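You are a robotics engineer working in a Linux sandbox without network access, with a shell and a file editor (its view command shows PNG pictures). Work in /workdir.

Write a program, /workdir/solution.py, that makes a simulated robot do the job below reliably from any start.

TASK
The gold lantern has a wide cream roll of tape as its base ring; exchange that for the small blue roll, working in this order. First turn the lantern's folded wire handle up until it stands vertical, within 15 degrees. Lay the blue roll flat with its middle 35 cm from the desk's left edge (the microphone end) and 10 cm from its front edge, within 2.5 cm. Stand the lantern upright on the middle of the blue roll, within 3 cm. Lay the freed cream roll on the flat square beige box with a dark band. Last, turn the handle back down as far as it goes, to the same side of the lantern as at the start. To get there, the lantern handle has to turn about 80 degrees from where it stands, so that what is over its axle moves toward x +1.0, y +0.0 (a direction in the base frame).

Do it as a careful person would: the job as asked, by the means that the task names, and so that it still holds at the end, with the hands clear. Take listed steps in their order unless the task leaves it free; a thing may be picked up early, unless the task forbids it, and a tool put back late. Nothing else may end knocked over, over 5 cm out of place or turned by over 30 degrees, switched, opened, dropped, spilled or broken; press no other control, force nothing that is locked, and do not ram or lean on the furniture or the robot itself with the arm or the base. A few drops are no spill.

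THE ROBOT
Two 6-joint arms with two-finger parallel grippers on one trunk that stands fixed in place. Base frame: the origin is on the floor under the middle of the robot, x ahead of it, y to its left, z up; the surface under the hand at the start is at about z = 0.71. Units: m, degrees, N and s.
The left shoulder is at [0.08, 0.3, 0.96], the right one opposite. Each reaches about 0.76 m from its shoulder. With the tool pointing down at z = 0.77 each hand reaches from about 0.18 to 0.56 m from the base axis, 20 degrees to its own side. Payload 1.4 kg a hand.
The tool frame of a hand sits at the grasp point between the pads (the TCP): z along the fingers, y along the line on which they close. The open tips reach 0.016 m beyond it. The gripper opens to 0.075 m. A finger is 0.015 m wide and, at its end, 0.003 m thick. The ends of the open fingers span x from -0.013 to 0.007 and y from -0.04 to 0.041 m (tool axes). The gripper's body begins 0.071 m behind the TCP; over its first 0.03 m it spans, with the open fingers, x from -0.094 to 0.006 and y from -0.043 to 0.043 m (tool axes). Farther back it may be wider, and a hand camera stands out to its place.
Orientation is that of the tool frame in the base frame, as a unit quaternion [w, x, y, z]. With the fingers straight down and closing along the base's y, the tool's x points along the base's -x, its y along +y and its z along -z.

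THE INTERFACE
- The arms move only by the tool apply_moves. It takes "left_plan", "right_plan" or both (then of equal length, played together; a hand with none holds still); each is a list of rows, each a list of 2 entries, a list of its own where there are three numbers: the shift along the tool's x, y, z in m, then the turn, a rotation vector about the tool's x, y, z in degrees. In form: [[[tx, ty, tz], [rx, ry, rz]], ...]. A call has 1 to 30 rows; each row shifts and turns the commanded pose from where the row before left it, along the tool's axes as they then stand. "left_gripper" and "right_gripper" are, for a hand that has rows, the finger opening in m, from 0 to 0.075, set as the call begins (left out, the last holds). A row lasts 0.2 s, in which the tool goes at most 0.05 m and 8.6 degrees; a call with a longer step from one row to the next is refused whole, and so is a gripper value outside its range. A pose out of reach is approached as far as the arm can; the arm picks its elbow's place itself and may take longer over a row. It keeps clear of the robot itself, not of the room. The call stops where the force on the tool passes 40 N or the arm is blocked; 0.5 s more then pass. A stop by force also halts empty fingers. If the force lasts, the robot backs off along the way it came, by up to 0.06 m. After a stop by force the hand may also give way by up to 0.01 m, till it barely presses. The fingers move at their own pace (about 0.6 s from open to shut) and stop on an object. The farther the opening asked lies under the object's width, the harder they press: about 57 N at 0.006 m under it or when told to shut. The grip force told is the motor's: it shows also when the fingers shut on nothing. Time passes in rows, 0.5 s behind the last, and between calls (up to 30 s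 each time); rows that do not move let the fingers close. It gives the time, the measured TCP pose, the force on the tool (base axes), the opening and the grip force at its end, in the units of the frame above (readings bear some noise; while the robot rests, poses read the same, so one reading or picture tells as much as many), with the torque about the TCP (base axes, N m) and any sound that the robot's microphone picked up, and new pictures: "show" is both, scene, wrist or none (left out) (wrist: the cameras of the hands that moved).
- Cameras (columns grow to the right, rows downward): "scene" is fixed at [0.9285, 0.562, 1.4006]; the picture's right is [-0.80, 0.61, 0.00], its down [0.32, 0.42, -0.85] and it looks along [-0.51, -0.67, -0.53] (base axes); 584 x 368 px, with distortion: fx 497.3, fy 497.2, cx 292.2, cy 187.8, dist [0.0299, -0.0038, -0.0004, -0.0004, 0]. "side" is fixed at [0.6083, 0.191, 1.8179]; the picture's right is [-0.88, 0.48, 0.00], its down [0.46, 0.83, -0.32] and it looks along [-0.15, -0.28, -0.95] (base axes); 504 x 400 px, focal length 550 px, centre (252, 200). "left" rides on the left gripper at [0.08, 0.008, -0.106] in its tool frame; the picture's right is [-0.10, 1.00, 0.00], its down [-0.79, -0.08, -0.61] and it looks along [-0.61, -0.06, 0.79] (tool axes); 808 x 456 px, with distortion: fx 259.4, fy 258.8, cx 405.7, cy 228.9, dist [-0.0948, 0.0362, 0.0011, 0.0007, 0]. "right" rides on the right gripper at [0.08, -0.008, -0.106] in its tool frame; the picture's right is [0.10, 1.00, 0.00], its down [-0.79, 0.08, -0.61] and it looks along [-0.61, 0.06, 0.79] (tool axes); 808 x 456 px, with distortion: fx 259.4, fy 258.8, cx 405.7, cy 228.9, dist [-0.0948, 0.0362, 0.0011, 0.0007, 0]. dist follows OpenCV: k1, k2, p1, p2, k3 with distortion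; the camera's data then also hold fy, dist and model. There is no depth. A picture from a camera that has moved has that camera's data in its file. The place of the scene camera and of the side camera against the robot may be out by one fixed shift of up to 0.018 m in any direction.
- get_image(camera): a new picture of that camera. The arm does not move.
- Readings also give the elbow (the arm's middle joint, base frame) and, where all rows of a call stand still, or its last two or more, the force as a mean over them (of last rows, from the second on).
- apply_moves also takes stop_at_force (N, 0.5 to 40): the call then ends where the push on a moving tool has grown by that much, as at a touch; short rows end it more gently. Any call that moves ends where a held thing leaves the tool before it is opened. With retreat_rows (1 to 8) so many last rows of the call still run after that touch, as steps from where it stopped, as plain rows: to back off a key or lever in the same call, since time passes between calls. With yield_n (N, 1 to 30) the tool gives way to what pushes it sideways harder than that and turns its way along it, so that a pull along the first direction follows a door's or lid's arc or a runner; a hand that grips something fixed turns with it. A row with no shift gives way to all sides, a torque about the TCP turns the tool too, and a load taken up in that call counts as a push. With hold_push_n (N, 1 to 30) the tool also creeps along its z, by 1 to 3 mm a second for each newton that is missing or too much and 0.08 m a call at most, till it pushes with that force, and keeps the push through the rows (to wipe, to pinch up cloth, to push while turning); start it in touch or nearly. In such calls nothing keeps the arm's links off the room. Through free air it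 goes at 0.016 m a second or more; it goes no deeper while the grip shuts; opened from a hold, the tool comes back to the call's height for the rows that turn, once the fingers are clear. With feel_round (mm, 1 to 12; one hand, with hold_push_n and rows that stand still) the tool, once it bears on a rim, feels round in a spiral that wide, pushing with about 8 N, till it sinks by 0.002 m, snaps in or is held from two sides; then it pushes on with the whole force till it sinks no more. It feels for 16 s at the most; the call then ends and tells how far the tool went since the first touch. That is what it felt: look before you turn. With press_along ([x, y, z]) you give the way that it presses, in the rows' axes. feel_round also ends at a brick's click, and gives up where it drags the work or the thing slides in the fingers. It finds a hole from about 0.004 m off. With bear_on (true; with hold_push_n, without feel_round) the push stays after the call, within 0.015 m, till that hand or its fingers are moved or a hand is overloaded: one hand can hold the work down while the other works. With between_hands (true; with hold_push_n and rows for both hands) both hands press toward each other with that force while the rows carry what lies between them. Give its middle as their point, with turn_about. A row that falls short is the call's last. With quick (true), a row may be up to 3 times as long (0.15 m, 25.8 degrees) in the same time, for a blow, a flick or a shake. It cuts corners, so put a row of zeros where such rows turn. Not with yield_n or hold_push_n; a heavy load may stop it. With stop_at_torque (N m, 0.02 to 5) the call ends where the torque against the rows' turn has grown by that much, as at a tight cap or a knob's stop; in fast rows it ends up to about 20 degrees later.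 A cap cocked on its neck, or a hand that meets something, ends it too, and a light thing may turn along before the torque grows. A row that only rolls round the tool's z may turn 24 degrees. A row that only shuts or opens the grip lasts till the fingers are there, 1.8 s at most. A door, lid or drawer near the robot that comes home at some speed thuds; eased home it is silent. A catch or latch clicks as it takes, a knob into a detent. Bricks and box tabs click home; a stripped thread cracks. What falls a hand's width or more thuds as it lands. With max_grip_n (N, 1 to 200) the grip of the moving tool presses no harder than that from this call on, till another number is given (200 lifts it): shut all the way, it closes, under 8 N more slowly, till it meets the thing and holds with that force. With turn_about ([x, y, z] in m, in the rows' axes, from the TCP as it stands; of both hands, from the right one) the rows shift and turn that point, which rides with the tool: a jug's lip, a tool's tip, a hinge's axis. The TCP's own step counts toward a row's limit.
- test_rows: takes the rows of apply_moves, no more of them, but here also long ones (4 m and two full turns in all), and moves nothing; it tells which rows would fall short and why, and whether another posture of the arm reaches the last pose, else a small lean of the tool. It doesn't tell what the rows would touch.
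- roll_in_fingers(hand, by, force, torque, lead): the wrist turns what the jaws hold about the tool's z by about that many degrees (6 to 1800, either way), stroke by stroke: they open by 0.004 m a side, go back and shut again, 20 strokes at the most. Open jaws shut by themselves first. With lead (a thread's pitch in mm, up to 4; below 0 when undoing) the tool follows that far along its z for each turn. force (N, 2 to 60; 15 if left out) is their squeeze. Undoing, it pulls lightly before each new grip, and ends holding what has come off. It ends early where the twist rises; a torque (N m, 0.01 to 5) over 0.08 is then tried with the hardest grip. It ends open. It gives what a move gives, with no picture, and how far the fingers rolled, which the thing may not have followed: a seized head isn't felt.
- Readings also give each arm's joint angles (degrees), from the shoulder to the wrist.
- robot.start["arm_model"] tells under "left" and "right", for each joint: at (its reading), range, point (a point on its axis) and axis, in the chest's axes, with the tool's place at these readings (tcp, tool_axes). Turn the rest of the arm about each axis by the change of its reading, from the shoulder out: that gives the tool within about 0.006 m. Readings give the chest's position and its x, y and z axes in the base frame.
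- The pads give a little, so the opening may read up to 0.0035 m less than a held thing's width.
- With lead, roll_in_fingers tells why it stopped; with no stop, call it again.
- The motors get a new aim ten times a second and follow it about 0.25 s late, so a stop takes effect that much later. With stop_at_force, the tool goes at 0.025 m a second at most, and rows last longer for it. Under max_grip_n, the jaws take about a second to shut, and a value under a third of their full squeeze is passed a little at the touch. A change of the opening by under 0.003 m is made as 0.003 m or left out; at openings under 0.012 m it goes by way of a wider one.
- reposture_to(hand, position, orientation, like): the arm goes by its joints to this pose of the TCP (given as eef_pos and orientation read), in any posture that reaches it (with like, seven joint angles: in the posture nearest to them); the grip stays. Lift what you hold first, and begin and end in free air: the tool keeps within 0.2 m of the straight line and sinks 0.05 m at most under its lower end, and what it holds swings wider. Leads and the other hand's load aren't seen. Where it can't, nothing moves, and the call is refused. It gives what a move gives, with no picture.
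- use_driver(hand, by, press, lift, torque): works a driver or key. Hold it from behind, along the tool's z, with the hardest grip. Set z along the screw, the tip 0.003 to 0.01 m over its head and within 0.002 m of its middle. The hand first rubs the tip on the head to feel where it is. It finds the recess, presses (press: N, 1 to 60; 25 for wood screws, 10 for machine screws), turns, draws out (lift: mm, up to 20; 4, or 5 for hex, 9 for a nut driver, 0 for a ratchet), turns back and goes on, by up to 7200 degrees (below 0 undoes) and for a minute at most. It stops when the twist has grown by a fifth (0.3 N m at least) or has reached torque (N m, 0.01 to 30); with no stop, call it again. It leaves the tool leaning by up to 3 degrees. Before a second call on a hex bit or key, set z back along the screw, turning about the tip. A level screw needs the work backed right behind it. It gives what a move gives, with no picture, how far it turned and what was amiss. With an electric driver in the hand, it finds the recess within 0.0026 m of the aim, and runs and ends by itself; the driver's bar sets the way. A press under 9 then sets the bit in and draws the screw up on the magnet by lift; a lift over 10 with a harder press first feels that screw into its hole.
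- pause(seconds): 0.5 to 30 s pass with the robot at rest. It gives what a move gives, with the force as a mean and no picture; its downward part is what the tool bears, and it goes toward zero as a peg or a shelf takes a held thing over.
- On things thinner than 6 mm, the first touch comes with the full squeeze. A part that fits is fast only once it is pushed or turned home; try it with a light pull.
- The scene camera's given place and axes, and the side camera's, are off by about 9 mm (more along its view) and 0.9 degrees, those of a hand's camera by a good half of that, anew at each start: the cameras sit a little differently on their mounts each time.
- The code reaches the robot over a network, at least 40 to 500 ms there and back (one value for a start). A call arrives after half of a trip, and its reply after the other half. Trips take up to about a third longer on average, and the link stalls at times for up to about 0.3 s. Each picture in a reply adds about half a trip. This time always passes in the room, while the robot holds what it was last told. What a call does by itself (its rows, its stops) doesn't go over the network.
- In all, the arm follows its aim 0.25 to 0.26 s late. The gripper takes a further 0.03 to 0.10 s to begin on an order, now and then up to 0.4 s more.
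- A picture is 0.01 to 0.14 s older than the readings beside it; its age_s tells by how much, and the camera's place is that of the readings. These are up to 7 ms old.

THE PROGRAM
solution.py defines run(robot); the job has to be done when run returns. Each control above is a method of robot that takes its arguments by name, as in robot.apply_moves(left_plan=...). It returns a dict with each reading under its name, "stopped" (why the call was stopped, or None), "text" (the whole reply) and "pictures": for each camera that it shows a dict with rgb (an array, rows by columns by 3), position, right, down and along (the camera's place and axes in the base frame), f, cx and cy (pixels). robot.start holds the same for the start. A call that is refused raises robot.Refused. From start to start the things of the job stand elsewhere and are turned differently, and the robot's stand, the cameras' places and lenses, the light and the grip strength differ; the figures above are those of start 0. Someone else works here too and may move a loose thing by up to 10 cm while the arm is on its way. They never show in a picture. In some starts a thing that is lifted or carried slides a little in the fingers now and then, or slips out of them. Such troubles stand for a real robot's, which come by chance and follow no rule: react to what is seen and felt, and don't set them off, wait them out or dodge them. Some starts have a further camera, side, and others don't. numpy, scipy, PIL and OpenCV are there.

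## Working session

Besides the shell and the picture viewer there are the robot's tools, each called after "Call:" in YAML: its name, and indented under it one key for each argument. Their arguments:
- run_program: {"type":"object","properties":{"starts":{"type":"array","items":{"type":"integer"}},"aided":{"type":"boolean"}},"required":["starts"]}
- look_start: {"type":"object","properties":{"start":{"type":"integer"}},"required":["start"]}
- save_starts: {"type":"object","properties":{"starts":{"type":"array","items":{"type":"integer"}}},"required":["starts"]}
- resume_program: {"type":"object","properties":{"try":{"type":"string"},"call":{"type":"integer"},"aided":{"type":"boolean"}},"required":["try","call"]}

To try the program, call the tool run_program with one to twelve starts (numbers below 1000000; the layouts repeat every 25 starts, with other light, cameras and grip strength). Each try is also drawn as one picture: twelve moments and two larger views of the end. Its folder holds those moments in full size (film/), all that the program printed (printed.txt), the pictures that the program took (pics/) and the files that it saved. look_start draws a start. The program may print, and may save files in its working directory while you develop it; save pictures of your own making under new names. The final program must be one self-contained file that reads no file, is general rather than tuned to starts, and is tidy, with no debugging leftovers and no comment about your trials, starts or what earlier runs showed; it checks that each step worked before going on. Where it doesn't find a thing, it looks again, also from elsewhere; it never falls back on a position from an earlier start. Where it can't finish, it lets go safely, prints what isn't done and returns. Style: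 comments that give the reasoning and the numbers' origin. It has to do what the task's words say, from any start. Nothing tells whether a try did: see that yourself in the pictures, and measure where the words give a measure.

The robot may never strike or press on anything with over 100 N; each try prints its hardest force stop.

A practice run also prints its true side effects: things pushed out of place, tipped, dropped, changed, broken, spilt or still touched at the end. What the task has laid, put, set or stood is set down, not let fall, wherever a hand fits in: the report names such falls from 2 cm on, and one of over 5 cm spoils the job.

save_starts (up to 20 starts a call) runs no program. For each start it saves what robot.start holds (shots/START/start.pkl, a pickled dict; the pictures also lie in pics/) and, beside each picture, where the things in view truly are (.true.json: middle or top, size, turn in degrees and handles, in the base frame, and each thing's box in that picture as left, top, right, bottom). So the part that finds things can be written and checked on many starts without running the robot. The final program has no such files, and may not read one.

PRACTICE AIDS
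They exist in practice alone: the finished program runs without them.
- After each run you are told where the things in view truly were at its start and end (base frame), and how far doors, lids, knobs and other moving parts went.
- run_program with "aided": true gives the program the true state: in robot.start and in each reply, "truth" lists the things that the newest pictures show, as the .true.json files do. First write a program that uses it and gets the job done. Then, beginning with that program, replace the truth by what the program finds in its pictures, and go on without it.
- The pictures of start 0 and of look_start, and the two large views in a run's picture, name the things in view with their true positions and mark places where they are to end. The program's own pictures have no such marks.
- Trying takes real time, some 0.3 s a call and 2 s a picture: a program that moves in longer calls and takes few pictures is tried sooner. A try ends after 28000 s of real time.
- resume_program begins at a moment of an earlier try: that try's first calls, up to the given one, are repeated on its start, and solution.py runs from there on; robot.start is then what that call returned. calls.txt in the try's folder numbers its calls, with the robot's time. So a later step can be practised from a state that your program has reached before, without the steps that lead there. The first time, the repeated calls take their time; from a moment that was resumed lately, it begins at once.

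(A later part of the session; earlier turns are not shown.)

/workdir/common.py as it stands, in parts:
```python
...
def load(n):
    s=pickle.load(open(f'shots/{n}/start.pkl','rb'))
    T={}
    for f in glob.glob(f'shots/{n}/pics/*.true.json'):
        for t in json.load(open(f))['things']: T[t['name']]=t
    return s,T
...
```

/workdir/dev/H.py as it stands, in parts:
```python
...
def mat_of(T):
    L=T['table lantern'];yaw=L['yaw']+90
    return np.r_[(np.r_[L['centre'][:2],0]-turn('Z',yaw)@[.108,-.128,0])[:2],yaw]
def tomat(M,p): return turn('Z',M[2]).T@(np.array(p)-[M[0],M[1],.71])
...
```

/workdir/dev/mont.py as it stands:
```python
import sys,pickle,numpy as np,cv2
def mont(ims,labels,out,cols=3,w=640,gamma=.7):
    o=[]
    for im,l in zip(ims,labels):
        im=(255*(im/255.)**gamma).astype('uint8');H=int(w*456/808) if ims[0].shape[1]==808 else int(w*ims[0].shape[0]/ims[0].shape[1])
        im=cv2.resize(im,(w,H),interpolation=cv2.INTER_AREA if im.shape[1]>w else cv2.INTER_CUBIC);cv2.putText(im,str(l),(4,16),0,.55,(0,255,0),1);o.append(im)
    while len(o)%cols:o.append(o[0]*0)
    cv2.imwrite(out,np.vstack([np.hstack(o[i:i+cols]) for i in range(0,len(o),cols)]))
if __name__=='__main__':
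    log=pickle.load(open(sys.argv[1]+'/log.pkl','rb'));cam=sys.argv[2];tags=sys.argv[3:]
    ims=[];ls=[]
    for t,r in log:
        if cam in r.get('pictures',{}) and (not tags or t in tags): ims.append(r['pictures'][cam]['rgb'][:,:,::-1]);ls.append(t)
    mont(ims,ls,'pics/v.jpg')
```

```bash
cd /workdir && cat src/p4.py
```

```text
# ---------------------------------------------------------------- the job

# What is to be kept clear of on this desk, from its front left corner.
FIXTURES = np.array([
    rod([.085, -.277, .128], [.185, -.095, .183], .033),    # microphone
    post([.035, -.098, 0], .115, .035),                     # its clamp
    rod([.035, -.098, .09], [.27, -.068, .118], .022),      # its arm
    rod([.26, -.068, .14], [.175, -.113, .19], .035),       # its forearm
    post([.21, .055, 0], .19, .09),                         # headset
    post([.321, -.324, 0], .172, .042),                     # tumbler
    rod([.372, -.57, .115], [.372, -.41, .115], .042),      # phone
    rod([.40, -.90, .11], [.40, -.59, .11], .075),          # small screen
    rod([.44, -.60, 0], [1.0, -.60, 0], 2),                 # large screen and all behind it
    post([.207, -1.0, 0], .048, .06),                       # trackball
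    post([.089, -1.02, 0], .025, .055)])                    # palm pad

WORK_AREA = np.array([-0.01, 0.34, -0.62, 0.30])
LANTERN_WEIGHT = 4.5        # N, as the arm's sag tells it
WIRE_GAP, CAGE_GAP = 0.045, 0.014
WIRE_SEAT = np.array([-0.004, 0, -0.005])   # the wire's place between the fingers, tool axes
ATTEMPTS = 4


def raised(tool, height):
    return pose(height * UP) @ tool


def grid(*values):
    return [axis.ravel() for axis in np.meshgrid(*values, indexing="ij")]


def astride(lantern, angle, spot, skew, tilt, heading):
    """The tool's pose with the wire between its fingers, `spot` degrees round the bend from
    its top, and with the pads turned by `skew` out of the loop's plane."""
    point = vector(0, -HANDLE_HALF * np.sin(np.radians(spot)),
                   HANDLE_LENGTH - HANDLE_BEND * (1 - np.cos(np.radians(spot))))
    rotation = turn("X", spot) @ facing(heading, tilt, -np.sign(heading) * skew)
    handle = lantern @ pose(AXLE_HEIGHT * UP, turn("Y", -angle))
    return handle @ pose(point, rotation) @ pose(-WIRE_SEAT)


def backed(tool, distance=0.055):
    return tool @ pose(-distance * UP)


class Job:
    def __init__(self, robot):
        self.right, self.left = Arm(robot, "right"), Arm(robot, "left")
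        self.arm = self.right       # the one at work; the other waits out of its way
        self.robot = robot
        self.left_edge = None
        self.places = {}            # the pose of the middle of each thing's foot
        self.handle = None          # its angle, positive to the side where it lay at first

    def at(self, name):
        return self.places[name][:3, 3]

    @property
    def goal(self):
        return np.array([GOAL_FROM_FRONT, self.left_edge - GOAL_FROM_LEFT, 0])

    # Getting about.

    def obstacles(self, arm, without=()):
        found = [*(FIXTURES + np.eye(8)[1] * self.left_edge)]
        found += (self.left if arm is self.right else self.right).as_obstacles()
        for name, height, radius in (("blue", BLUE_HEIGHT, BLUE_RADIUS),
                                     ("cream", CREAM_HEIGHT, CREAM_RADIUS),
                                     ("box", BOX_HEIGHT, 1.2 * BOX_HALF)):
            if name in self.places and name not in without:
                found.append(post(self.at(name), height, radius))
        if "lantern" in self.places and "lantern" not in without:
            foot = self.at("lantern")
            found += [post(foot - foot[2] * UP, foot[2] + DISH_HEIGHT + 0.003, CREAM_RADIUS),
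                      post(foot, RING_HEIGHT + 0.008, RING_RADIUS + 0.002)]
            if "handle" not in without:
                wire = place(self.places["lantern"], handle_points(self.handle, 7))[[0, *range(3, 10), -1]]
                found += [rod(*ends, 0.006) for ends in pieces(wire)]
        return found

    def travel(self, goal, without=(), cargo=(), step=0.03):
        arm = self.arm
        way, room = arm.route(goal, self.obstacles(arm, without), arm.grip, cargo)
        if room.min() < min(TIGHT, room[0] - TIGHT):
            raise Trouble("no clear way for the hand")
        return arm.follow(way[1:], step)

    def look_at(self, target, distance, heading, tilt):
        """Look from as near to this direction as there is room for.  The target is put 17
        degrees over the picture's middle, clear of the fingers."""
        arm = self.arm
        headings, tilts, leans, distances = grid(np.arange(-120, 121, 15), (0, 15, 30, 45),
                                                 (-30, -15, 0, 15, 30), (1, 1.25, 1.5))
        rotations = facing(headings, tilts, leans)
        sight = arm.mount[:3, 3] + distance * distances[:, None] * (arm.mount[:3, :3] @ [0, -.29, .96])
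        tools = pose(target - (rotations @ sight[..., None])[..., 0], rotations)
        apart = np.degrees(Rotation.from_matrix(rotations @ facing(heading, tilt).T).magnitude())
        scores = (np.minimum(arm.room(tools, self.obstacles(arm), OPEN), COMFORT)
                  - 0.0002 * apart - 0.015 * distances)
        arm.grip = OPEN
        self.travel(tools[scores.argmax()])
        return arm.look()

    # Finding things.

    def survey(self):
        """Raise both hands over everything, and get the bearings of the mat and the desk."""
        for arm, over in ((self.left, [0.30, 0.36, 0.34]), (self.right, [0.34, -0.22, 0.32])):
            arm.follow([pose(arm.tool[:3, 3] + 0.14 * UP, facing(0, 15)), pose(over, facing(0, 20))])
        corner = find_mat(self.robot.start["pictures"])
        for arm in (self.right, self.left):
            arm.assume_mat(corner)
        self.right.look()
        self.left.errors[:4], self.left.doubt[:4, :4] = self.right.errors[:4], self.right.doubt[:4, :4]
        self.find_left_edge()
        self.spot_all(self.right.look())

    def find_left_edge(self):
        arm, outline = self.left, corner_outline()
        home = arm.tool
        for shift, heading in ((0, 0), (0.05, 15), (-0.05, -10)):
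            if shift:
                arm.follow([home @ pose([0, shift, 0], turn("Z", -heading))])
            picture = arm.look()
            scores, places = picture.search(picture.light, outline, (-0.008, 0.008, 0.15, 0.9))
            scores = scores[0].max(0)
            if scores.max() > 0.6:      # the desk ends at the first such corner
                first = np.argmax(scores > 0.6)
                self.left_edge = places[0, 0, first + scores[first:first + 6].argmax(), 1]
                return
        raise Trouble("the desk's left edge is not to be seen")

    def spot_all(self, picture):
        for name in ("lantern", "blue", "box"):
            self.spot(name, picture)

    def level(self, point):
        return MAT_TOP if point[1] < 0 else 0.0

    def spot(self, name, picture, area=WORK_AREA, level=None):
        """Find a thing in the newest picture and note its place; tells whether it was there."""
        if name == "lantern":
            return self.spot_lantern(picture, area, level)
        lift = (MAT_TOP if level is None else level) * UP
        if name == "box":
            channel, band = picture.light, BOX_HALF - BOX_BAND
            outline, yaws = lid_outline(-BOX_HALF, band), np.arange(0, 360, 6)
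            scores, places = picture.search(channel, outline + lift, area, yaws, 0.003)
            scores = 0.6 * scores + 0.4 * picture.search(
                picture.blue, lid_outline(band, BOX_HALF) + lift, area, yaws, 0.003)[0]
        else:
            channel = picture.blue if name == "blue" else picture.light
            outline = blue_outline() if name == "blue" else cream_outline()
            scores, places = picture.search(channel, outline + lift, area)
        (x, y, yaw), score = best_place(scores, places)
        if score < {"blue": 0.42, "cream": 0.35, "box": 0.5}[name]:
            return False
        foot = np.array([x, y, self.level((x, y)) if level is None else level])
        if name == "blue":
            outline = blue_outline(picture.camera[:3, 3] - foot)

        def frame(change):
            return pose(foot + [*change[:2], 0], turn("Z", yaw + change[2]))

        change, support = self.arm.measure(picture, channel, lambda c: place(frame(c), outline),
                                           [0.01, 0.01, 3 * (name == "box")], 15, least=0.2)
        if support.mean() >= 0.2:
            self.places[name] = frame(change)
        return support.mean() >= 0.2

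    def spot_lantern(self, picture, area, level):
        lift = (0.02 if level is None else level) * UP
        scores, places = picture.search(picture.light, glow_outline() + lift, area)
        scores += picture.search(-picture.gold, glow_outline() + lift, area)[0]
        (x, y, _), score = best_place(scores / 2, places)
        if score < 0.48:
            return False
        foot = lift + [x, y, 0]
        outline = glow_outline(picture.camera[:3, 3] - foot)[:, ::-1] + foot
        foot = foot + self.arm.measure(picture, picture.gold, lambda shift: outline + shift,
                                       [0.01, 0.01, 0.012 if level is None else 0.002], 15)[0]
        if "lantern" in self.places:
            before = self.places["lantern"]
            yaws = np.degrees(np.arctan2(before[1, 0], before[0, 0])) + np.arange(-75, 76, 3)
        else:
            yaws = np.arange(-90, 90, 3)
        yaw, angle, score = search_handle(picture, foot, yaws)
        if score < 0.3:
            return False
        if "lantern" not in self.places and angle < 0:
            yaw, angle = yaw + 180, -angle
        return self.track_lantern(picture, pose(foot, turn("Z", yaw)), angle,
                                  [0.004, 0.004, 0.003, 1, 1, 3, 4])

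    def track_lantern(self, picture, lantern, angle, spread):
        """Fit glow and wire, with this much doubt in x, y, z, three turns and the angle."""
        eye = (np.linalg.inv(lantern) @ picture.camera)[:3, 3]
        glow = glow_outline(eye)[:, ::-1]

        def outline(change):
            return place(lantern @ twist(change[:6]),
                         np.vstack([glow, handle_outline(angle + change[6], eye)]))

        change, support = self.arm.measure(picture, picture.gold, outline, spread, 25, least=0.15)
        self.support = support[:30].mean(), support[30:len(glow)].mean(), support[len(glow):].mean()
        if support.mean() >= 0.15:
            self.places["lantern"], self.handle = lantern @ twist(change[:6]), angle + change[6]
        return support.mean() >= 0.15

    def find(self, name, level=None):
        """Look where the thing was last seen, then from other sides, then over the whole desk."""
        close = [(60, 20), (15, 20), (100, 30)] if name == "lantern" else [(0, 15), (50, 15), (-40, 15)]
        views = []
        if name in self.places:
            middle = self.at(name) + ([-0.03, 0, 0.08] if name == "lantern" else 0)
            views = [(middle, 0.30, *view) for view in close]
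        views += [(np.array([0.12, y, 0]), 0.42, heading, 15)
                  for heading in (0, 50) for y in (-0.2, -0.4, 0.0)]
        for view in views:
            if self.spot(name, self.look_at(*view), level=level):
                return
        raise Trouble(f"the {name} is not to be seen")

    # The handle.

    def choose_wire_grip(self, lanterns, angles, spots):
        """The way to take the wire that leaves the most room all along.  The pads should face
        the way the wire goes; a folded handle can only be had from above, with them skewed."""
        arm = self.arm
        spot, folded, upright, tilt, heading = grid(
            spots, (-55, -45, -35), (0, 15, 30, 45), (-30, -15, 0, 15, 30, 45), (90, -90))

        def grips(lantern, angle, i=slice(None)):
            skew = upright[i] + (folded[i] - upright[i]) * angle / HANDLE_STOP
            return astride(lantern, angle, spot[i], skew, tilt[i], heading[i])

        tools = [grips(*pair) for pair in zip(lanterns, angles)]
        tools += [backed(tools[0]), backed(tools[-1])]
        room = arm.room(np.array(tools), self.obstacles(arm, ("handle",)), WIRE_GAP).min(0)
        scores = np.minimum(room, COMFORT) - 0.0001 * (
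            abs(spot) + abs(tilt) + abs(folded + 35) + abs(upright - 30))
        best = scores.argmax()
        self.choice = room[best], spot[best], folded[best], upright[best], tilt[best], heading[best]
        if room[best] < TIGHT:
            raise Trouble("the handle is out of reach")
        return lambda lantern, angle: grips(lantern, angle, best)

    def reach_wire(self, grip):
        """Bring the fingers astride the wire, looking again on the way in."""
        arm = self.arm
        arm.find_fingers(arm.look())
        arm.grip = WIRE_GAP
        self.travel(backed(grip(self.places["lantern"], self.handle)))
        for distance in (0.025, 0):
            if not self.track_lantern(arm.look(), self.places["lantern"], self.handle,
                                      [0.002, 0.002, 0.001, 0.3, 0.3, 2, 2]):
                self.let_go_of_wire()
                return False
            arm.move(backed(grip(self.places["lantern"], self.handle), distance))
        return True

    def let_go_of_wire(self):
        self.arm.set_grip(WIRE_GAP)
        self.arm.follow([backed(self.arm.tool)], 0.012)

    def swing_handle(self, end):
        """Lead the wire along its arc between fingers that do not quite close on it, so that
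        a millimetre's error does not drag the lantern."""
        arm = self.arm
        grip = self.choose_wire_grip([self.places["lantern"]] * 5, np.linspace(self.handle, end, 5),
                                     (0, 30, 60, -30, -60))
        if not self.reach_wire(grip):
            return
        arm.set_grip(CAGE_GAP)
        lantern, start = self.places["lantern"], self.handle
        # The wire trails by half the play in the fingers, which is about 2 degrees.
        beyond = end + np.sign(end - start) * (4 if end else 2)
        for leg in pieces(np.linspace(start, beyond, int(abs(beyond - start) / 15) + 2)):
            arm.follow([grip(lantern, angle) for angle in np.linspace(*leg, 5)[1:]], 0.008)
        arm.move(grip(lantern, beyond), 0.004)
        arm.move(grip(lantern, end), 0.004)
        self.handle = end
        self.let_go_of_wire()

    def turn_handle(self, end, within, level):
        for _ in range(ATTEMPTS):
            self.find("lantern", level)
            if abs(self.handle - end) < within:
                return
            self.swing_handle(end)
        raise Trouble("the handle does not follow")

    # The rolls.

    def move_roll(self, name, target):
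        """One try at carrying a roll to a place."""
        blue = name == "blue"
        radius, height = (BLUE_RADIUS, BLUE_HEIGHT) if blue else (CREAM_RADIUS, CREAM_HEIGHT)
        # The blue roll goes between the fingers whole; the cream one is taken by its wall.
        width = 2 * radius if blue else radius - CREAM_HOLE
        opening = min(width + 0.03, OPEN)
        tilts, sides, headings = np.meshgrid(np.arange(15, 61, 5), [0] if blue else [-1, 1],
                                             np.arange(-120, 121, 10), indexing="ij")
        rotations = facing(headings, tilts)
        seat = vector(0, sides * (radius - width / 2), 0.007)
        grips = pose((height / 2 + 0.001) * UP - (rotations @ seat[..., None])[..., 0], rotations)
        arm = self.arm
        obstacles = self.obstacles(arm, (name, "box") if not blue else (name,))
        rooms = [np.minimum(COMFORT, np.minimum(*arm.room(
            np.array([pose(foot + lift * UP) @ grips for lift in (0, 0.06)]), obstacles, opening)))
            for foot in (self.at(name), target)]
        room = np.minimum(rooms[0][..., :, None], rooms[1][..., None, :])
        scores = (room + 0.2 * (rooms[0][..., :, None] + rooms[1][..., None, :])
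                  - 0.0002 * abs(tilts - 35)[..., None]
                  - 0.00004 * (abs(headings[..., :, None] - headings[..., None, :])
                               + abs(headings[..., :, None]) + abs(headings[..., None, :])))
        tilt, side, first, last = np.unravel_index(scores.argmax(), scores.shape)
        self.choice = room[tilt, side, first, last], tilts[tilt, 0, 0], side, headings[0, 0, first], headings[0, 0, last]
        if room[tilt, side, first, last] < TIGHT:
            raise Trouble(f"the {name} roll is out of reach")
        take, put = grips[tilt, side, first], pose(target) @ grips[tilt, side, last]

        arm.find_fingers(arm.look())
        arm.grip = opening
        self.travel(raised(pose(self.at(name)) @ take, 0.07))
        for lift in (0.035, 0):
            before = self.at(name)
            area = np.repeat(before[:2], 2) + [-0.025, 0.025, -0.025, 0.025]
            if not self.spot(name, arm.look(), area):
                return
            arm.move(raised(pose(self.at(name)) @ take, lift + 0.012 * (lift == 0)))
        arm.move(pose(self.at(name)) @ take, 0.006)
        arm.set_grip(0)
        held = abs(arm.gap - width + 0.002) < 0.006
        if held:
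            angles = np.radians(np.arange(0, 360, 45))
            rim = vector(np.cos(angles), np.sin(angles), 0) * (radius - height / 2) + height / 2 * UP
            cargo = vector(*place(np.linalg.inv(take), rim).T, height / 2)
            carry = MAT_TOP + BOX_HEIGHT + 0.01
            arm.move(raised(arm.tool, carry - self.at(name)[2]), within=0.004)
            held = (self.travel(raised(put, carry - target[2]), (name, "box"), cargo, 0.012)
                    and arm.move(raised(put, 0.008), within=0.003)
                    and arm.move(raised(put, -0.001), 0.004))
            self.places[name] = pose((arm.tool @ np.linalg.inv(take))[:3, 3])
        arm.set_grip(opening)
        arm.follow([raised(arm.tool, 0.06)], 0.012)

    def lay_blue(self):
        for _ in range(ATTEMPTS):
            self.find("blue")
            if np.linalg.norm((self.at("blue") - self.goal)[:2]) < 0.012:
                return
            self.move_roll("blue", self.goal)
        raise Trouble("the blue roll does not get to its place")

    def lay_cream(self):
        self.find("cream")
        self.find("box")
        self.move_roll("cream", self.at("box") + BOX_HEIGHT * UP)
        self.find("cream", MAT_TOP + BOX_HEIGHT)

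    # The lantern.

    def stand_lantern(self):
        arm = self.arm
        self.find("lantern", MAT_TOP + CREAM_HEIGHT)
        self.places["cream"] = pose(self.at("lantern") * [1, 1, 0] + MAT_TOP * UP)
        start = self.places["lantern"]
        end = pose(self.at("blue") + BLUE_HEIGHT * UP, start[:3, :3])
        grip = self.choose_wire_grip([start, end], [0, 0], (0,))
        if not self.reach_wire(grip):
            return
        arm.set_grip(0)
        carry = MAT_TOP + CREAM_HEIGHT + 0.012
        hold = np.linalg.inv(self.places["lantern"]) @ arm.tool
        arm.move(raised(arm.tool, carry - self.at("lantern")[2]), 0.006, 0.003, LANTERN_WEIGHT)
        above = raised(end, carry - end[2, 3]) @ hold
        hanging = [0.006, 0.006, 0.003, 3, 3, 4, 3]
        self.track_lantern(arm.look(), arm.tool @ np.linalg.inv(hold), self.handle, hanging)
        hold = np.linalg.inv(self.places["lantern"]) @ arm.tool
        for point in glide(arm.tool, above, 4)[1:]:
            arm.follow([point], 0.008)
        for height in (0.008, 0.004):
            self.track_lantern(arm.look(), arm.tool @ np.linalg.inv(hold), self.handle, hanging)
            hold = np.linalg.inv(self.places["lantern"]) @ arm.tool
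            arm.move(pose(end[:3, 3] + height * UP - self.at("lantern")) @ arm.tool, 0.004, 0.002)
        arm.move(raised(arm.tool, -0.007), 0.004, 0.004, weight=0)
        self.places["lantern"] = end
        self.let_go_of_wire()

    def withdraw(self):
        self.look_at(np.array([0.12, -0.2, 0]), 0.45, 0, 15)


def run(robot):
    job = Job(robot)
    job.survey()
    job.turn_handle(0, 6, MAT_TOP + CREAM_HEIGHT)
    job.lay_blue()
    job.stand_lantern()
    job.find("lantern", BLUE_HEIGHT)
    job.lay_cream()
    job.turn_handle(HANDLE_STOP, 3, BLUE_HEIGHT)
    job.withdraw()
```

```bash
cd /workdir && cat dev/hooks.py dev/H.py dev/build.sh; cat common.py 2>/dev/null | head -60
```

```text
# ======== dev hooks ========
import pickle,traceback,time,functools
np.set_printoptions(precision=3,suppress=True,linewidth=220)
class D: txt=[];pics=[];T={};M=None;moves=[];depth=0;calls=0;time=0;job=None
def say(*a): D.txt.append('  '*D.depth+' '.join(str(x) for x in a))
def tomat(p): return turn('Z',D.M[2]).T@(np.array(p,float)-[D.M[0],D.M[1],.71])
NAMES={'blue':'insulating tape','cream':'masking tape','box':'sealed box of bass strings','lantern':'table lantern'}
HALF={'blue':.0095,'cream':.0125,'box':.007,'lantern':.067}
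def mm(v): return '['+' '.join(str(int(round(x*1e3))) for x in v)+']'
def state():
    if not D.T: return ''
    return ' '.join(f"{k[:2]}{mm(tomat(D.T[n]['centre'])-[0,0,HALF[k]])}"+(f"t{D.T[n].get('tilt')}" if D.T[n].get('tilt') else '') for k,n in NAMES.items() if n in D.T)+f" yaw{D.T['table lantern']['yaw']+90-D.M[2]:.0f} h{D.T['lantern handle']['now']}"
def note(r):
    for t in r.get('truth') or []: D.T[t['name']]=t
class Spy:
    def __init__(s,r):
        s.r=r;s.start=r.start;s.Refused=r.Refused;note(r.start)
        if D.T:
            L=D.T['table lantern'];yaw=L['yaw']+90
            D.M=np.r_[(np.r_[L['centre'][:2],0]-turn('Z',yaw)@[.108,-.128,0])[:2],yaw]
    def __getattr__(s,n):
        def f(**k):
            r=getattr(s.r,n)(**k);note(r);D.calls+=1;D.last=r;D.time=r.get('time_s',D.time)
            if r.get('stopped') or 'short' in r['text']: say('!!',D.calls,r.get('stopped'),[l for l in r['text'].split('\n') if 'short' in l])
            for l in r['text'].split('\n'):
                if 'sound' in l or 'heard' in l: say('!!',l)
            return r
        return f
def wrap(cls,name,after=None,head=False):
    f=getattr(cls,name)
    @functools.wraps(f)
    def g(s,*a,**k):
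        if head: say(f'>{name}',*[x for x in a if isinstance(x,(str,int,float))],f'#{D.calls} t{D.time}');D.depth+=1
        t=time.process_time()
        try: r=f(s,*a,**k)
        finally:
            if head: D.depth-=1
        D.cpu=time.process_time()-t
        if after: after(s,r,*a,**k)
        return r
    setattr(cls,name,g)
def a_photo(s,r):
    d=dict(D.last['pictures'][s.name]);j=D.job
    D.pics.append(dict(arm=s.name,data=d,joints=s.joints.copy(),gap=s.gap,errors=s.errors.copy(),doubt=s.doubt.copy(),fingers=s.fingers.copy(),mount=s.mount,T=dict(D.T),places=dict(j.places),handle=j.handle,call=D.calls,stack=[f.name for f in traceback.extract_stack() if f.name not in('g','a_photo','run','<module>')][-4:]));D.before=s.tool
def a_look(s,r):
    D.pics[-1]['camera']=r.camera;b=between(D.before,s.tool)
    say(f'pic{len(D.pics)-1} {s.name[0]} mat {r.mat_seen:.0f} jump{mm(b[:3])}{b[3:].round(1)} tcp{mm(s.tool[:3,3])} q{s.joints.round()}')
def err(s,name):
    n=NAMES[name]
    if n not in D.T: return mm(s.at(name))
    c=place(s.places[name],np.array([[0,0,HALF[name]]]))[0]
    return mm(s.at(name))+' err'+mm(c-tomat(D.T[n]['centre']))
def a_spot(s,r,name,*a,**k):
    if name!='lantern' or not r: say('spot',name,bool(r),f'{D.score:.2f} sup {D.sup:.2f}',err(s,name) if r else '')
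def a_track(s,r,*a):
    if not r: say('track FAIL',np.round(s.support,2));return
    R=s.places['lantern'][:3,:3];T=D.T
    say('lantern',err(s,'lantern'),f'tilt {np.degrees(np.arccos(min(1,R[2,2]))):.1f} yaw {np.degrees(np.arctan2(R[1,0],R[0,0])):.1f} h {s.handle:.1f} sup',np.round(s.support,2),f'{D.score:.2f}/{D.hscore:.2f}',f"true t{T['table lantern']['tilt']} y{T['table lantern']['yaw']+90-D.M[2]:.0f} h{T['lantern handle']['now']}" if T else '')
def a_meas(s,r,*a,**k): D.sup=r[1].mean()
def a_send(s,r,*a,**k): pass
def a_follow(s,r,tools,*a,**k):
    D.moves.append((s.name,s.aim.copy(),s.joints.copy(),s.weight,bool(r),D.calls));D.miss=getattr(D,'miss',[])+[np.linalg.norm(between(s.tool,tools[-1])[:3])]
def a_move(s,r,goal,*a,**k): say('move',mm(goal[:3,3]),'miss',mm(D.miss[-5:]),'' if r else 'STOPPED');D.miss=[]
def a_route(s,r,goal,*a): say('route to',mm(goal[:3,3]),'room',mm(r[1][[0,r[1].argmin(),-1]]),'dev',mm([np.linalg.norm(r[0][:,:3,3]-np.linspace(r[0][0,:3,3],goal[:3,3],len(r[0])),axis=1).max()]),f'cpu {D.cpu:.1f}')
def a_fing(s,r,p): b=between(np.eye(4),s.fingers);say('fingers',len(s.backdrops),round(r,2),mm(b[:3]),b[3:].round(1))
def a_grip(s,r,o): say('grip',o,'gap',s.gap,state())
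def a_end(s,r,*a,**k): say('=',getattr(s,'choice',None) and np.round(s.choice,3),state())
_bp=best_place;_sh=search_handle;D.score=D.hscore=D.sup=0
def best_place(*a): r=_bp(*a);D.score=r[1];return r
def search_handle(*a): r=_sh(*a);D.hscore=r[2];return r
for n,f in[('photograph',a_photo),('look',a_look),('measure',a_meas),('follow',a_follow),('move',a_move),('route',a_route),('find_fingers',a_fing),('set_grip',a_grip)]: wrap(Arm,n,f)
wrap(Job,'spot',a_spot);wrap(Job,'track_lantern',a_track)
wrap(Job,'__init__',lambda s,r,robot:setattr(D,'job',s))
for n in('find',): wrap(Job,n,None,True)
for n in('survey','swing_handle','move_roll','stand_lantern','withdraw','carry_lantern'):
    if hasattr(Job,n): wrap(Job,n,a_end,True)
if TRUE_MAT:
    def find_mat(*a): return D.M+[.012,-.015,1.5]
_run=run
def run(robot):
    try: _run(Spy(robot))
    except BaseException as e:
        say(traceback.format_exc());print('EXC',repr(e))
    finally:
        say('END',state(),'left_edge',D.job.left_edge,'calls',D.calls,'pics',len(D.pics),'cpu',round(time.process_time()))
        open('log.txt','w').write('\n'.join(D.txt)+'\n')
        for p in D.pics: p['data']['rgb']=cv2.imencode('.png',p['data']['rgb'])[1]
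        pickle.dump(dict(pics=D.pics,moves=D.moves,M=D.M,start=robot.start),open('log.pkl','wb'))
import sys,os,time,pickle,glob;sys.path.insert(0,'/workdir');sys.path.insert(0,'/workdir/dev');os.chdir('/workdir')
exec(compile(''.join(open(f).read() for f in sorted(glob.glob('src/p?.py'))),'sol','exec'))
from mont import mont
np.set_printoptions(precision=3,suppress=True,linewidth=190)
def mat_of(T):
    L=T['table lantern'];yaw=L['yaw']+90
    return np.r_[(np.r_[L['centre'][:2],0]-turn('Z',yaw)@[.108,-.128,0])[:2],yaw]
def tomat(M,p): return turn('Z',M[2]).T@(np.array(p)-[M[0],M[1],.71])
class Fake:
    def __init__(s,start): s.start=start
    def get_image(s,camera): return s.now
def oldlog(run,h):
    log=pickle.load(open(f'runs/{run}/log.pkl','rb'));s=log[0][1];T={t['name']:t for t in s['truth']};M=mat_of(T)
    f=Fake(s);a=Arm(f,h);a.assume_mat(M+[.01,-.01,1])
    for tag,r in log[1:]:
        T.update({t['name']:t for t in r.get('truth') or []})
        if h in r.get('pictures',{}) and h+'_eef_pos' in r:
            f.apply_moves=lambda **k:r;a.send([]);f.now=r
            yield tag,a,r['pictures'][h],M,T
def canvas(data,k=1,g=.7):
    return cv2.resize((255*(data['rgb'][:,:,::-1]/255.)**g).astype('uint8'),None,fx=k,fy=k,interpolation=cv2.INTER_CUBIC)
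def dots(im,U,q=None,k=1,col=None):
    for i,u in enumerate(U):
        if abs(u).max()<2000: cv2.circle(im,tuple(((u.mean(0)+.5)*k*16-8).astype(int)),16,col or ((0,255,0) if q is None or q[i]>.3 else (0,0,255)),-1,cv2.LINE_AA,4)
    return im
def ortho(pic,data,area,z,cell):
    xs=np.arange(area[1],area[0],-cell);ys=np.arange(area[3],area[2],-cell)
    u=pic.pixels(vector(xs[:,None],ys,z)).astype('f4')
    return cv2.remap(canvas(data),u[...,0],u[...,1],cv2.INTER_CUBIC)
def newlog(run):
    L=pickle.load(open(glob.glob(f'runs/{run}*/log.pkl')[0] if not os.path.exists(f'runs/{run}') else f'runs/{run}/log.pkl','rb'))
    for p in L['pics']: p['data']['rgb']=cv2.imdecode(p['data']['rgb'],1)
    return L
def restore(L,i):
    p=L['pics'][i];f=Fake(L['start']);j=Job(f);a=j.arm=getattr(j,p['arm'])
    a.joints,a.gap,a.errors,a.doubt,a.fingers=p['joints'],p['gap'],p['errors'].copy(),p['doubt'].copy(),p['fingers'];f.now={'pictures':{p['arm']:p['data']}}
    j.places=dict(p['places']);j.handle=p['handle'];j.left_edge=.425
    return j,a,p
def true_lantern(L,p):
    T=p['T'];M=L['M'];t=T['table lantern'];return pose(tomat(M,t['centre'])-[0,0,.067],turn('Z',t['yaw']+90-M[2])),T['lantern handle']['now']
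#!/bin/bash
cd /workdir
if [ "$1" = final ]; then cat src/p?.py > solution.py; else (cat src/p?.py; echo "TRUE_MAT=${1:-0}"; cat dev/hooks.py) > solution.py; fi
python3 -c "import ast;ast.parse(open('solution.py').read())" && wc -l solution.py
import pickle,json,glob,numpy as np,cv2
def load(n):
    s=pickle.load(open(f'shots/{n}/start.pkl','rb'))
    T={}
    for f in glob.glob(f'shots/{n}/pics/*.true.json'):
        for t in json.load(open(f))['things']: T[t['name']]=t
    return s,T
from scipy.spatial.transform import Rotation as Rot
from scipy.optimize import least_squares
np.set_printoptions(precision=4,suppress=True,linewidth=170)
def camR(p):
    R=np.array([p['right'],p['down'],p['along']]).T
    u,_,v=np.linalg.svd(R);return u@v
def proj(p,X,R=None,c=None):
    R=camR(p) if R is None else R; c=np.array(p['position']) if c is None else c
    Y=(np.atleast_2d(X)-c)@R
    x,y=Y[:,0]/Y[:,2],Y[:,1]/Y[:,2]
    k=p.get('dist',[0]*5);r2=x*x+y*y
    d=1+k[0]*r2+k[1]*r2*r2+k[4]*r2**3
    return np.c_[p['f']*(x*d+2*k[2]*x*y+k[3]*(r2+2*x*x))+p['cx'],p.get('fy',p['f'])*(y*d+k[2]*(r2+2*y*y)+2*k[3]*x*y)+p['cy']]
A=np.linspace(0,2*np.pi,72,endpoint=False)
def circ(c,r,z): return np.c_[c[0]+r*np.cos(A),c[1]+r*np.sin(A),np.full(len(A),z)]
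def shape(t):
    n=t['name']
    if t.get('tilt',0)>1: return None
    if n in('insulating tape','masking tape'):
        return np.vstack([circ(t['centre'],t['size'][0]/2,z) for z in t['foot_top_z']])
    if n=='lantern dial': return np.vstack([circ(t['centre'],.0155,t['centre'][2]+z) for z in(-.004,.004)])
    if n=='thumb ball':
        return np.vstack([circ(t['centre'],.017*np.cos(a),t['centre'][2]+.017*np.sin(a)) for a in np.linspace(-1.5,1.5,21)])
    if n=='sealed box of bass strings':
        a=np.radians(t['yaw']);R=np.array([[np.cos(a),-np.sin(a)],[np.sin(a),np.cos(a)]])
        q=np.array([[1,1],[1,-1],[-1,1],[-1,-1]])*.055@R.T+t['centre'][:2]
        return np.vstack([np.c_[q,np.full(4,z)] for z in t['foot_top_z']])
    if n=='steel tumbler': return np.vstack([circ(t['centre'],.04,t['foot_top_z'][1]),circ(t['centre'],.031,t['foot_top_z'][0])])
    if n=='table lantern':
        z=t['foot_top_z'][0]
        return np.vstack([circ(t['centre'],.05,z+.033),circ(t['centre'],.044,z),circ(t['centre'],.026,z+.132)])
    if n=='felt desk mat':
        a=np.radians(t['yaw']);R=np.array([[np.cos(a),-np.sin(a)],[np.sin(a),np.cos(a)]])
        r=.012
        q=np.vstack([circ([i*(.35-r),j*(.171-r)],r,0)[:,:2] for i in(-1,1) for j in(-1,1)])@R.T+t['centre'][:2]
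        return np.c_[q,np.full(len(q),.712)]
def truepose(p,things,verbose=False,use=None):
    H,W=p['rgb'].shape[:2];R0=camR(p);c0=np.array(p['position'])
    ob=[]
    for t in things:
        if 'box' not in t or (use and t['name'] not in use): continue
        X=shape(t)
        if X is None: continue
        b=np.array(t['box'],float)
        if b[0]<-60 or b[1]<-60 or b[2]>W+60 or b[3]>H+60: continue
        ob.append((t['name'],X,b))
    def res(x):
        R=Rot.from_rotvec(x[:3]).as_matrix()@R0;o=[]
        for n,X,b in ob:
            u=proj(p,X,R,c0+x[3:]);o+=list(np.r_[u.min(0),u.max(0)]-b)
        return np.r_[o,x[:3]/.2,x[3:]/.05]
    r=least_squares(res,np.zeros(6),loss='soft_l1',f_scale=.7,x_scale=[.01]*3+[.003]*3)
    if verbose:
```

View /workdir/start0/pics/000_scene.png

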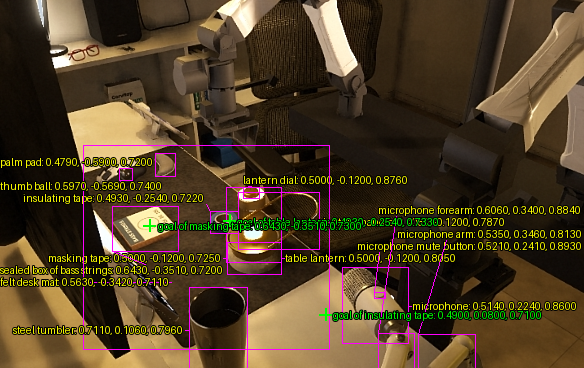

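```bash
cd /workdir && ls runs runs/008_start0 && cat dev/t2.py dev/mont.py && python3 - <<'E'
import sys;sys.path.insert(0,'dev')
from H import *
from common import load
for n in range(25):
    s,T=load(n);M=mat_of(T)
    f=lambda k:np.round(tomat(M,T[k]['centre'])[:2],3) if k in T else None
    print(n,M.round(3),'blue',f('insulating tape'),'box',f('sealed box of bass strings'),T.get('sealed box of bass strings',{}).get('yaw'),'side' in s['pictures'], 'h',T['lantern handle'].get('now'))
E
```

```text
runs:
003_start8
005_start0
006_start10
006_start17
006_start22
007_start0
008_start0

runs/008_start0:
calls.txt
film
film.png
log.pkl
log.txt
pics
printed.txt
solution.py
import sys,os,time;sys.path.insert(0,'/workdir')
exec(open('src/p1.py').read()+open('src/p2.py').read())
from common import load
np.set_printoptions(precision=3,suppress=True,linewidth=170)
for n in sorted(map(int,os.listdir('shots'))):
    s,T=load(n);m=T['felt desk mat'];yaw=m['yaw']+90
    tr=np.r_[(np.r_[m['centre'][:2],0]-turn('Z',yaw)@[.171,-.35,0])[:2],yaw]
    t=time.time();a=find_mat(s['pictures'])-tr;t=time.time()-t
    b=find_mat({'scene':s['pictures']['scene']})-tr
    print(n,a,b,round(t,1),'BAD' if max(abs(a[:2]).max(),abs(b[:2]).max())>.04 else '')
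import sys,pickle,numpy as np,cv2
def mont(ims,labels,out,cols=3,w=640,gamma=.7):
    o=[]
    for im,l in zip(ims,labels):
        im=(255*(im/255.)**gamma).astype('uint8');H=int(w*456/808) if ims[0].shape[1]==808 else int(w*ims[0].shape[0]/ims[0].shape[1])
        im=cv2.resize(im,(w,H),interpolation=cv2.INTER_AREA if im.shape[1]>w else cv2.INTER_CUBIC);cv2.putText(im,str(l),(4,16),0,.55,(0,255,0),1);o.append(im)
    while len(o)%cols:o.append(o[0]*0)
    cv2.imwrite(out,np.vstack([np.hstack(o[i:i+cols]) for i in range(0,len(o),cols)]))
if __name__=='__main__':
    log=pickle.load(open(sys.argv[1]+'/log.pkl','rb'));cam=sys.argv[2];tags=sys.argv[3:]
    ims=[];ls=[]
    for t,r in log:
        if cam in r.get('pictures',{}) and (not tags or t in tags): ims.append(r['pictures'][cam]['rgb'][:,:,::-1]);ls.append(t)
    mont(ims,ls,'pics/v.jpg')
0 [0.392 0.008 0.   ] blue [ 0.101 -0.262] box [ 0.251 -0.359] -91.0 True h 80.0
1 [0.392 0.008 0.   ] blue [ 0.048 -0.376] box [ 0.231 -0.366] -128.0 True h 80.0
2 [0.342 0.008 0.   ] blue [ 0.068 -0.325] box [ 0.216 -0.319] 11.0 True h 80.0
3 [0.292 0.008 0.   ] blue [ 0.059 -0.296] box [ 0.166 -0.286] -93.0 True h 80.0
4 [0.392 0.008 0.   ] blue [ 0.078 -0.253] box [ 0.242 -0.392] 129.0 True h 80.0
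5 [ 0.292 -0.042  0.   ] blue [ 0.046 -0.243] box [ 0.204 -0.332] -136.0 True h 80.0
6 [ 0.392 -0.042  0.   ] blue [ 0.066 -0.381] box [ 0.23  -0.363] 38.0 True h 80.0
7 [0.292 0.008 0.   ] blue [ 0.061 -0.259] box [ 0.214 -0.257] 0.0 True h 80.0
8 [ 0.448  0.106 45.   ] blue [ 0.049 -0.347] box [ 0.251 -0.192] -126.0 True h 80.0
9 [0.392 0.008 0.   ] blue [ 0.1   -0.392] box [ 0.218 -0.347] -90.0 True h 80.0
10 [0.342 0.008 0.   ] blue [ 0.045 -0.246] box [ 0.228 -0.38 ] -33.0 True h 80.0
11 [0.292 0.008 0.   ] blue [ 0.078 -0.316] box [ 0.196 -0.319] -10.0 True h 80.0
12 [0.342 0.008 0.   ] blue [ 0.04 -0.4 ] box [ 0.254 -0.386] 72.0 True h 80.0
13 [0.342 0.008 0.   ] blue [ 0.135 -0.28 ] box [ 0.247 -0.229] -174.0 True h 80.0
14 [0.342 0.008 0.   ] blue [ 0.055 -0.345] box [ 0.212 -0.379] -6.0 True h 80.0
15 [0.342 0.008 0.   ] blue [ 0.07  -0.391] box [ 0.255 -0.129] -174.0 True h 80.0
16 [ 0.342 -0.042  0.   ] blue [ 0.075 -0.41 ] box [ 0.206 -0.332] -115.0 True h 80.0
17 [0.342 0.008 0.   ] blue [ 0.163 -0.406] box [ 0.142 -0.277] 98.0 True h 80.0
18 [0.342 0.008 0.   ] blue [ 0.048 -0.397] box [ 0.253 -0.406] 174.0 True h 80.0
19 [0.342 0.008 0.   ] blue [ 0.077 -0.406] box [ 0.243 -0.31 ] 33.0 True h 80.0
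20 [ 0.342 -0.042  0.   ] blue [ 0.132 -0.38 ] box [ 0.26  -0.341] 82.0 True h 80.0
21 [ 0.392 -0.042  0.   ] blue [ 0.095 -0.346] box [ 0.251 -0.301] -75.0 True h 80.0
22 [ 0.392 -0.042  0.   ] blue [ 0.084 -0.321] box [ 0.208 -0.371] 17.0 True h 80.0
23 [0.342 0.008 0.   ] blue [ 0.065 -0.324] box [ 0.253 -0.229] -157.0 True h 80.0
24 [ 0.342 -0.042  0.   ] blue [ 0.131 -0.361] box [ 0.253 -0.212] 79.0 True h 80.0
```

```bash
cd /workdir && cat > dev/t11.py <<'E'
from H import *
L=pickle.load(open('runs/008_start0/log.pkl','rb'))
mv=[m for m in L['moves'] if m[0]=='right']
A=np.array([m[1] for m in mv]);Q=np.array([m[2] for m in mv]);W=np.array([m[3] for m in mv])
dA=np.diff(A,axis=0);dQ=np.diff(Q,axis=0);R=(Q-A)[1:]
np.set_printoptions(precision=2)
for i in range(20,62): print(i,mv[i+1][5],W[i+1],'dA',dA[i],'dQ',dQ[i],'R',R[i])
E
cd dev && python3 t11.py
```

```text
20 35 0.0 dA [ 3.83  2.06  3.3  -6.72  5.01  3.44] dQ [ 3.89  0.83  3.64 -7.12  5.08  3.75] R [-0.16 -0.6   1.43 -1.02 -0.3   0.06]
21 36 0.0 dA [-0.06  1.23 -0.35  0.4  -0.07 -0.3 ] dQ [ 0.01  1.46 -0.2   0.28  0.07 -0.05] R [-0.1  -0.37  1.57 -1.14 -0.16  0.32]
22 37 0.0 dA [-0.06 -0.23 -0.14  0.12 -0.14 -0.25] dQ [-0.04  0.15 -0.36  0.47 -0.08 -0.24] R [-0.07  0.01  1.36 -0.79 -0.1   0.33]
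23 38 0.0 dA [-0.03 -0.38  0.21 -0.35 -0.06 -0.01] dQ [ 0.1  -0.06  0.02 -0.3   0.13 -0.08] R [ 0.06  0.32  1.17 -0.75  0.09  0.26]
24 40 0.0 dA [ 1.97  3.09  0.42 -4.06  3.42  3.38] dQ [ 1.81  2.17  0.52 -3.89  3.08  2.84] R [-0.1  -0.61  1.26 -0.57 -0.25 -0.29]
25 41 0.0 dA [ 0.16  0.93 -0.09 -0.17  0.34  0.55] dQ [ 0.13  1.   -0.11 -0.07  0.1   0.44] R [-0.14 -0.53  1.24 -0.47 -0.49 -0.39]
26 43 0.0 dA [ -7.54   5.17  -9.1    6.87 -10.04  -3.24] dQ [-7.04  5.02 -8.11  5.7  -9.17 -2.19] R [ 0.37 -0.68  2.24 -1.63  0.38  0.66]
27 44 0.0 dA [-0.41  0.06 -0.82  0.98 -0.5  -0.68] dQ [-0.47  0.25 -0.71  0.8  -0.79 -0.85] R [ 0.31 -0.49  2.36 -1.81  0.1   0.5 ]
28 45 0.0 dA [ 0.06 -0.19 -0.11  0.18  0.29  0.17] dQ [ 0.06  0.02 -0.32  0.54  0.15  0.04] R [ 0.3  -0.28  2.15 -1.45 -0.04  0.37]
29 46 0.0 dA [ 1.07 -1.16  1.67 -1.41  1.55  0.58] dQ [ 0.51 -0.14  0.74 -0.75  1.3  -0.  ] R [-0.26  0.74  1.22 -0.79 -0.28 -0.22]
30 47 0.0 dA [ 0.56 -1.02  0.93 -0.66  0.25  0.59] dQ [ 0.57 -0.79  0.55 -0.33  0.03  0.57] R [-0.25  0.96  0.84 -0.45 -0.51 -0.24]
31 49 0.0 dA [-1.5  -6.41 -1.56  8.24 -0.71 -1.35] dQ [-1.   -6.64 -0.55  7.46  0.05 -0.77] R [ 0.25  0.73  1.85 -1.23  0.25  0.34]
32 50 0.0 dA [ -2.27   2.77  -9.46  23.59   0.49 -23.54] dQ [ -2.19   1.5   -9.31  23.76   0.   -23.47] R [ 0.33 -0.54  2.   -1.06 -0.23  0.42]
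33 54 0.0 dA [-23.14  25.24  -3.52  -0.94 -47.97 130.57] dQ [-23.31  25.64  -4.69  -0.21 -46.98 129.42] R [ 0.16 -0.14  0.83 -0.33  0.75 -0.74]
34 56 0.0 dA [  3.06  -3.33  10.5  -16.33  -1.72  10.75] dQ [  2.47  -2.15  10.51 -16.51  -1.84  10.93] R [-0.43  1.04  0.84 -0.51  0.63 -0.56]
35 57 0.0 dA [ 0.59 -1.18 -0.01  0.18  0.13 -0.18] dQ [ 0.52 -0.76  0.27  0.72  0.01 -0.27] R [-0.51  1.47  1.11  0.03  0.51 -0.64]
36 58 0.0 dA [ 0.07 -0.43 -0.27 -0.54  0.12  0.09] dQ [ 0.11 -0.84 -0.03 -0.99  0.08  0.22] R [-0.47  1.06  1.35 -0.43  0.47 -0.51]
37 59 0.0 dA [-0.04  0.41 -0.24  0.45  0.04 -0.14] dQ [ 0.02  0.15 -0.22 -0.04 -0.04  0.18] R [-0.41  0.8   1.36 -0.92  0.39 -0.2 ]
38 61 0.0 dA [ 3.05 -0.12  3.62 -8.31  0.32  5.98] dQ [ 3.27 -0.23  4.   -9.12 -0.01  6.2 ] R [-0.2   0.69  1.75 -1.72  0.06  0.02]
39 62 0.0 dA [-0.22  0.11 -0.39  0.8   0.33 -0.22] dQ [-0.08  0.08 -0.21  0.93  0.03 -0.17] R [-0.06  0.65  1.93 -1.59 -0.24  0.08]
40 63 0.0 dA [-0.13  0.03 -0.18 -0.12  0.3  -0.06] dQ [-0.09 -0.02 -0.43  0.31  0.2   0.07] R [-0.02  0.6   1.68 -1.16 -0.35  0.2 ]
41 64 0.0 dA [-0.04  0.06  0.25 -0.43  0.11 -0.12] dQ [ 0.03 -0.02  0.06 -0.12  0.19  0.15] R [ 0.06  0.51  1.49 -0.85 -0.27  0.48]
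42 66 0.0 dA [ 0.18 -6.93 12.61 -8.48 -0.16 -5.08] dQ [-0.01 -6.08 11.52 -8.14  0.19 -5.58] R [-0.13  1.36  0.4  -0.51  0.09 -0.02]
43 67 0.0 dA [ 0.13 -0.97  1.3  -0.98 -0.32  0.57] dQ [ 0.18 -0.96  1.04 -0.63  0.04  0.49] R [-0.07  1.37  0.15 -0.17  0.44 -0.1 ]
44 68 0.0 dA [-0.09  1.1  -1.77  1.12 -0.38  0.88] dQ [-0.07  0.12 -0.79  0.57 -0.21  0.2 ] R [-0.05  0.4   1.12 -0.71  0.61 -0.78]
45 69 0.0 dA [-0.03  0.98 -0.97  0.55 -0.17  0.68] dQ [-0.08  0.48 -1.08  1.05 -0.17  0.89] R [-0.1  -0.1   1.01 -0.21  0.61 -0.56]
46 70 0.0 dA [ 0.05  0.49  0.11 -0.51  0.   -0.21] dQ [ 0.07  0.19  0.2  -0.77  0.03  0.28] R [-0.08 -0.4   1.1  -0.47  0.63 -0.07]
47 71 0.0 dA [-0.02  0.3  -0.09  0.27 -0.02 -0.5 ] dQ [-0.04  0.03  0.07 -0.31  0.01  0.08] R [-0.1  -0.67  1.27 -1.04  0.67  0.51]
48 73 0.0 dA [ -6.48   0.31  -7.54  18.47  -0.31 -12.97] dQ [ -6.2    0.9   -7.56  18.96  -0.11 -13.38] R [ 0.18 -0.09  1.24 -0.55  0.86  0.1 ]
49 75 0.0 dA [  22.56  -15.17  -11.32   13.79   48.21 -130.96] dQ [  22.14  -14.64  -11.1    13.67   46.97 -130.58] R [-0.24  0.44  1.46 -0.68 -0.38  0.48]
50 77 0.0 dA [ 8.33 -8.36 10.21 -8.14 13.87 51.16] dQ [ 8.37 -7.87  9.66 -8.1  13.6  50.3 ] R [-0.2   0.93  0.92 -0.64 -0.64 -0.38]
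51 79 0.0 dA [-18.23   2.85  20.29 -22.73  -0.41  -1.98] dQ [-17.98   1.57  20.3  -22.89   0.52  -1.68] R [ 0.05 -0.34  0.92 -0.79  0.29 -0.08]
52 82 0.0 dA [ -5.35   9.17  16.51 -44.94 -20.13 -28.54] dQ [ -5.39   9.2   16.28 -44.38 -20.12 -28.47] R [ 0.01 -0.31  0.7  -0.22  0.3  -0.01]
53 84 0.0 dA [ 0.45  5.23  1.66 -7.27  0.46 -0.23] dQ [ 0.2   5.64  1.5  -7.63 -0.01 -0.25] R [-0.24  0.1   0.54 -0.58 -0.17 -0.03]
54 85 0.0 dA [ 0.25 -0.41  0.16  0.36  0.47  0.02] dQ [ 0.17 -0.04  0.67 -0.36  0.5   0.  ] R [-0.32  0.47  1.06 -1.31 -0.14 -0.04]
55 86 0.0 dA [ 0.08 -0.37 -0.52  0.72 -0.03  0.01] dQ [ 0.12 -0.05 -0.11  0.51  0.04  0.08] R [-0.27  0.79  1.47 -1.52 -0.08  0.03]
56 87 0.0 dA [-0.04 -0.32 -0.41  0.21 -0.06 -0.07] dQ [-0.16  0.02 -0.67  0.62 -0.3  -0.33] R [-0.4   1.13  1.2  -1.12 -0.31 -0.23]
57 89 0.0 dA [ 0.35  3.63  0.73 -4.99  0.43  0.3 ] dQ [ 0.39  2.41  0.08 -4.21  0.32  0.05] R [-0.35 -0.09  0.56 -0.34 -0.42 -0.49]
58 90 0.0 dA [-0.04  1.22  0.65 -0.77  0.11  0.25] dQ [ 0.11  1.49  0.96 -1.79  0.33  0.35] R [-0.2   0.17  0.87 -1.36 -0.2  -0.39]
59 91 0.0 dA [-0.15 -0.27 -0.32  1.01 -0.22 -0.09] dQ [-0.03 -0.11 -0.09  1.2  -0.05 -0.11] R [-0.08  0.33  1.1  -1.17 -0.03 -0.41]
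60 92 0.0 dA [-0.12 -0.16 -0.23 -0.18 -0.17  0.01] dQ [-0.28  0.07 -0.17  0.05 -0.34  0.06] R [-0.24  0.55  1.16 -0.94 -0.19 -0.36]
61 93 0.0 dA [ 0.16  2.07 -0.12 -2.45  0.16 -0.05] dQ [ 0.16  1.71 -0.21 -2.37  0.08 -0.02] R [-0.24  0.19  1.07 -0.85 -0.28 -0.33]
```

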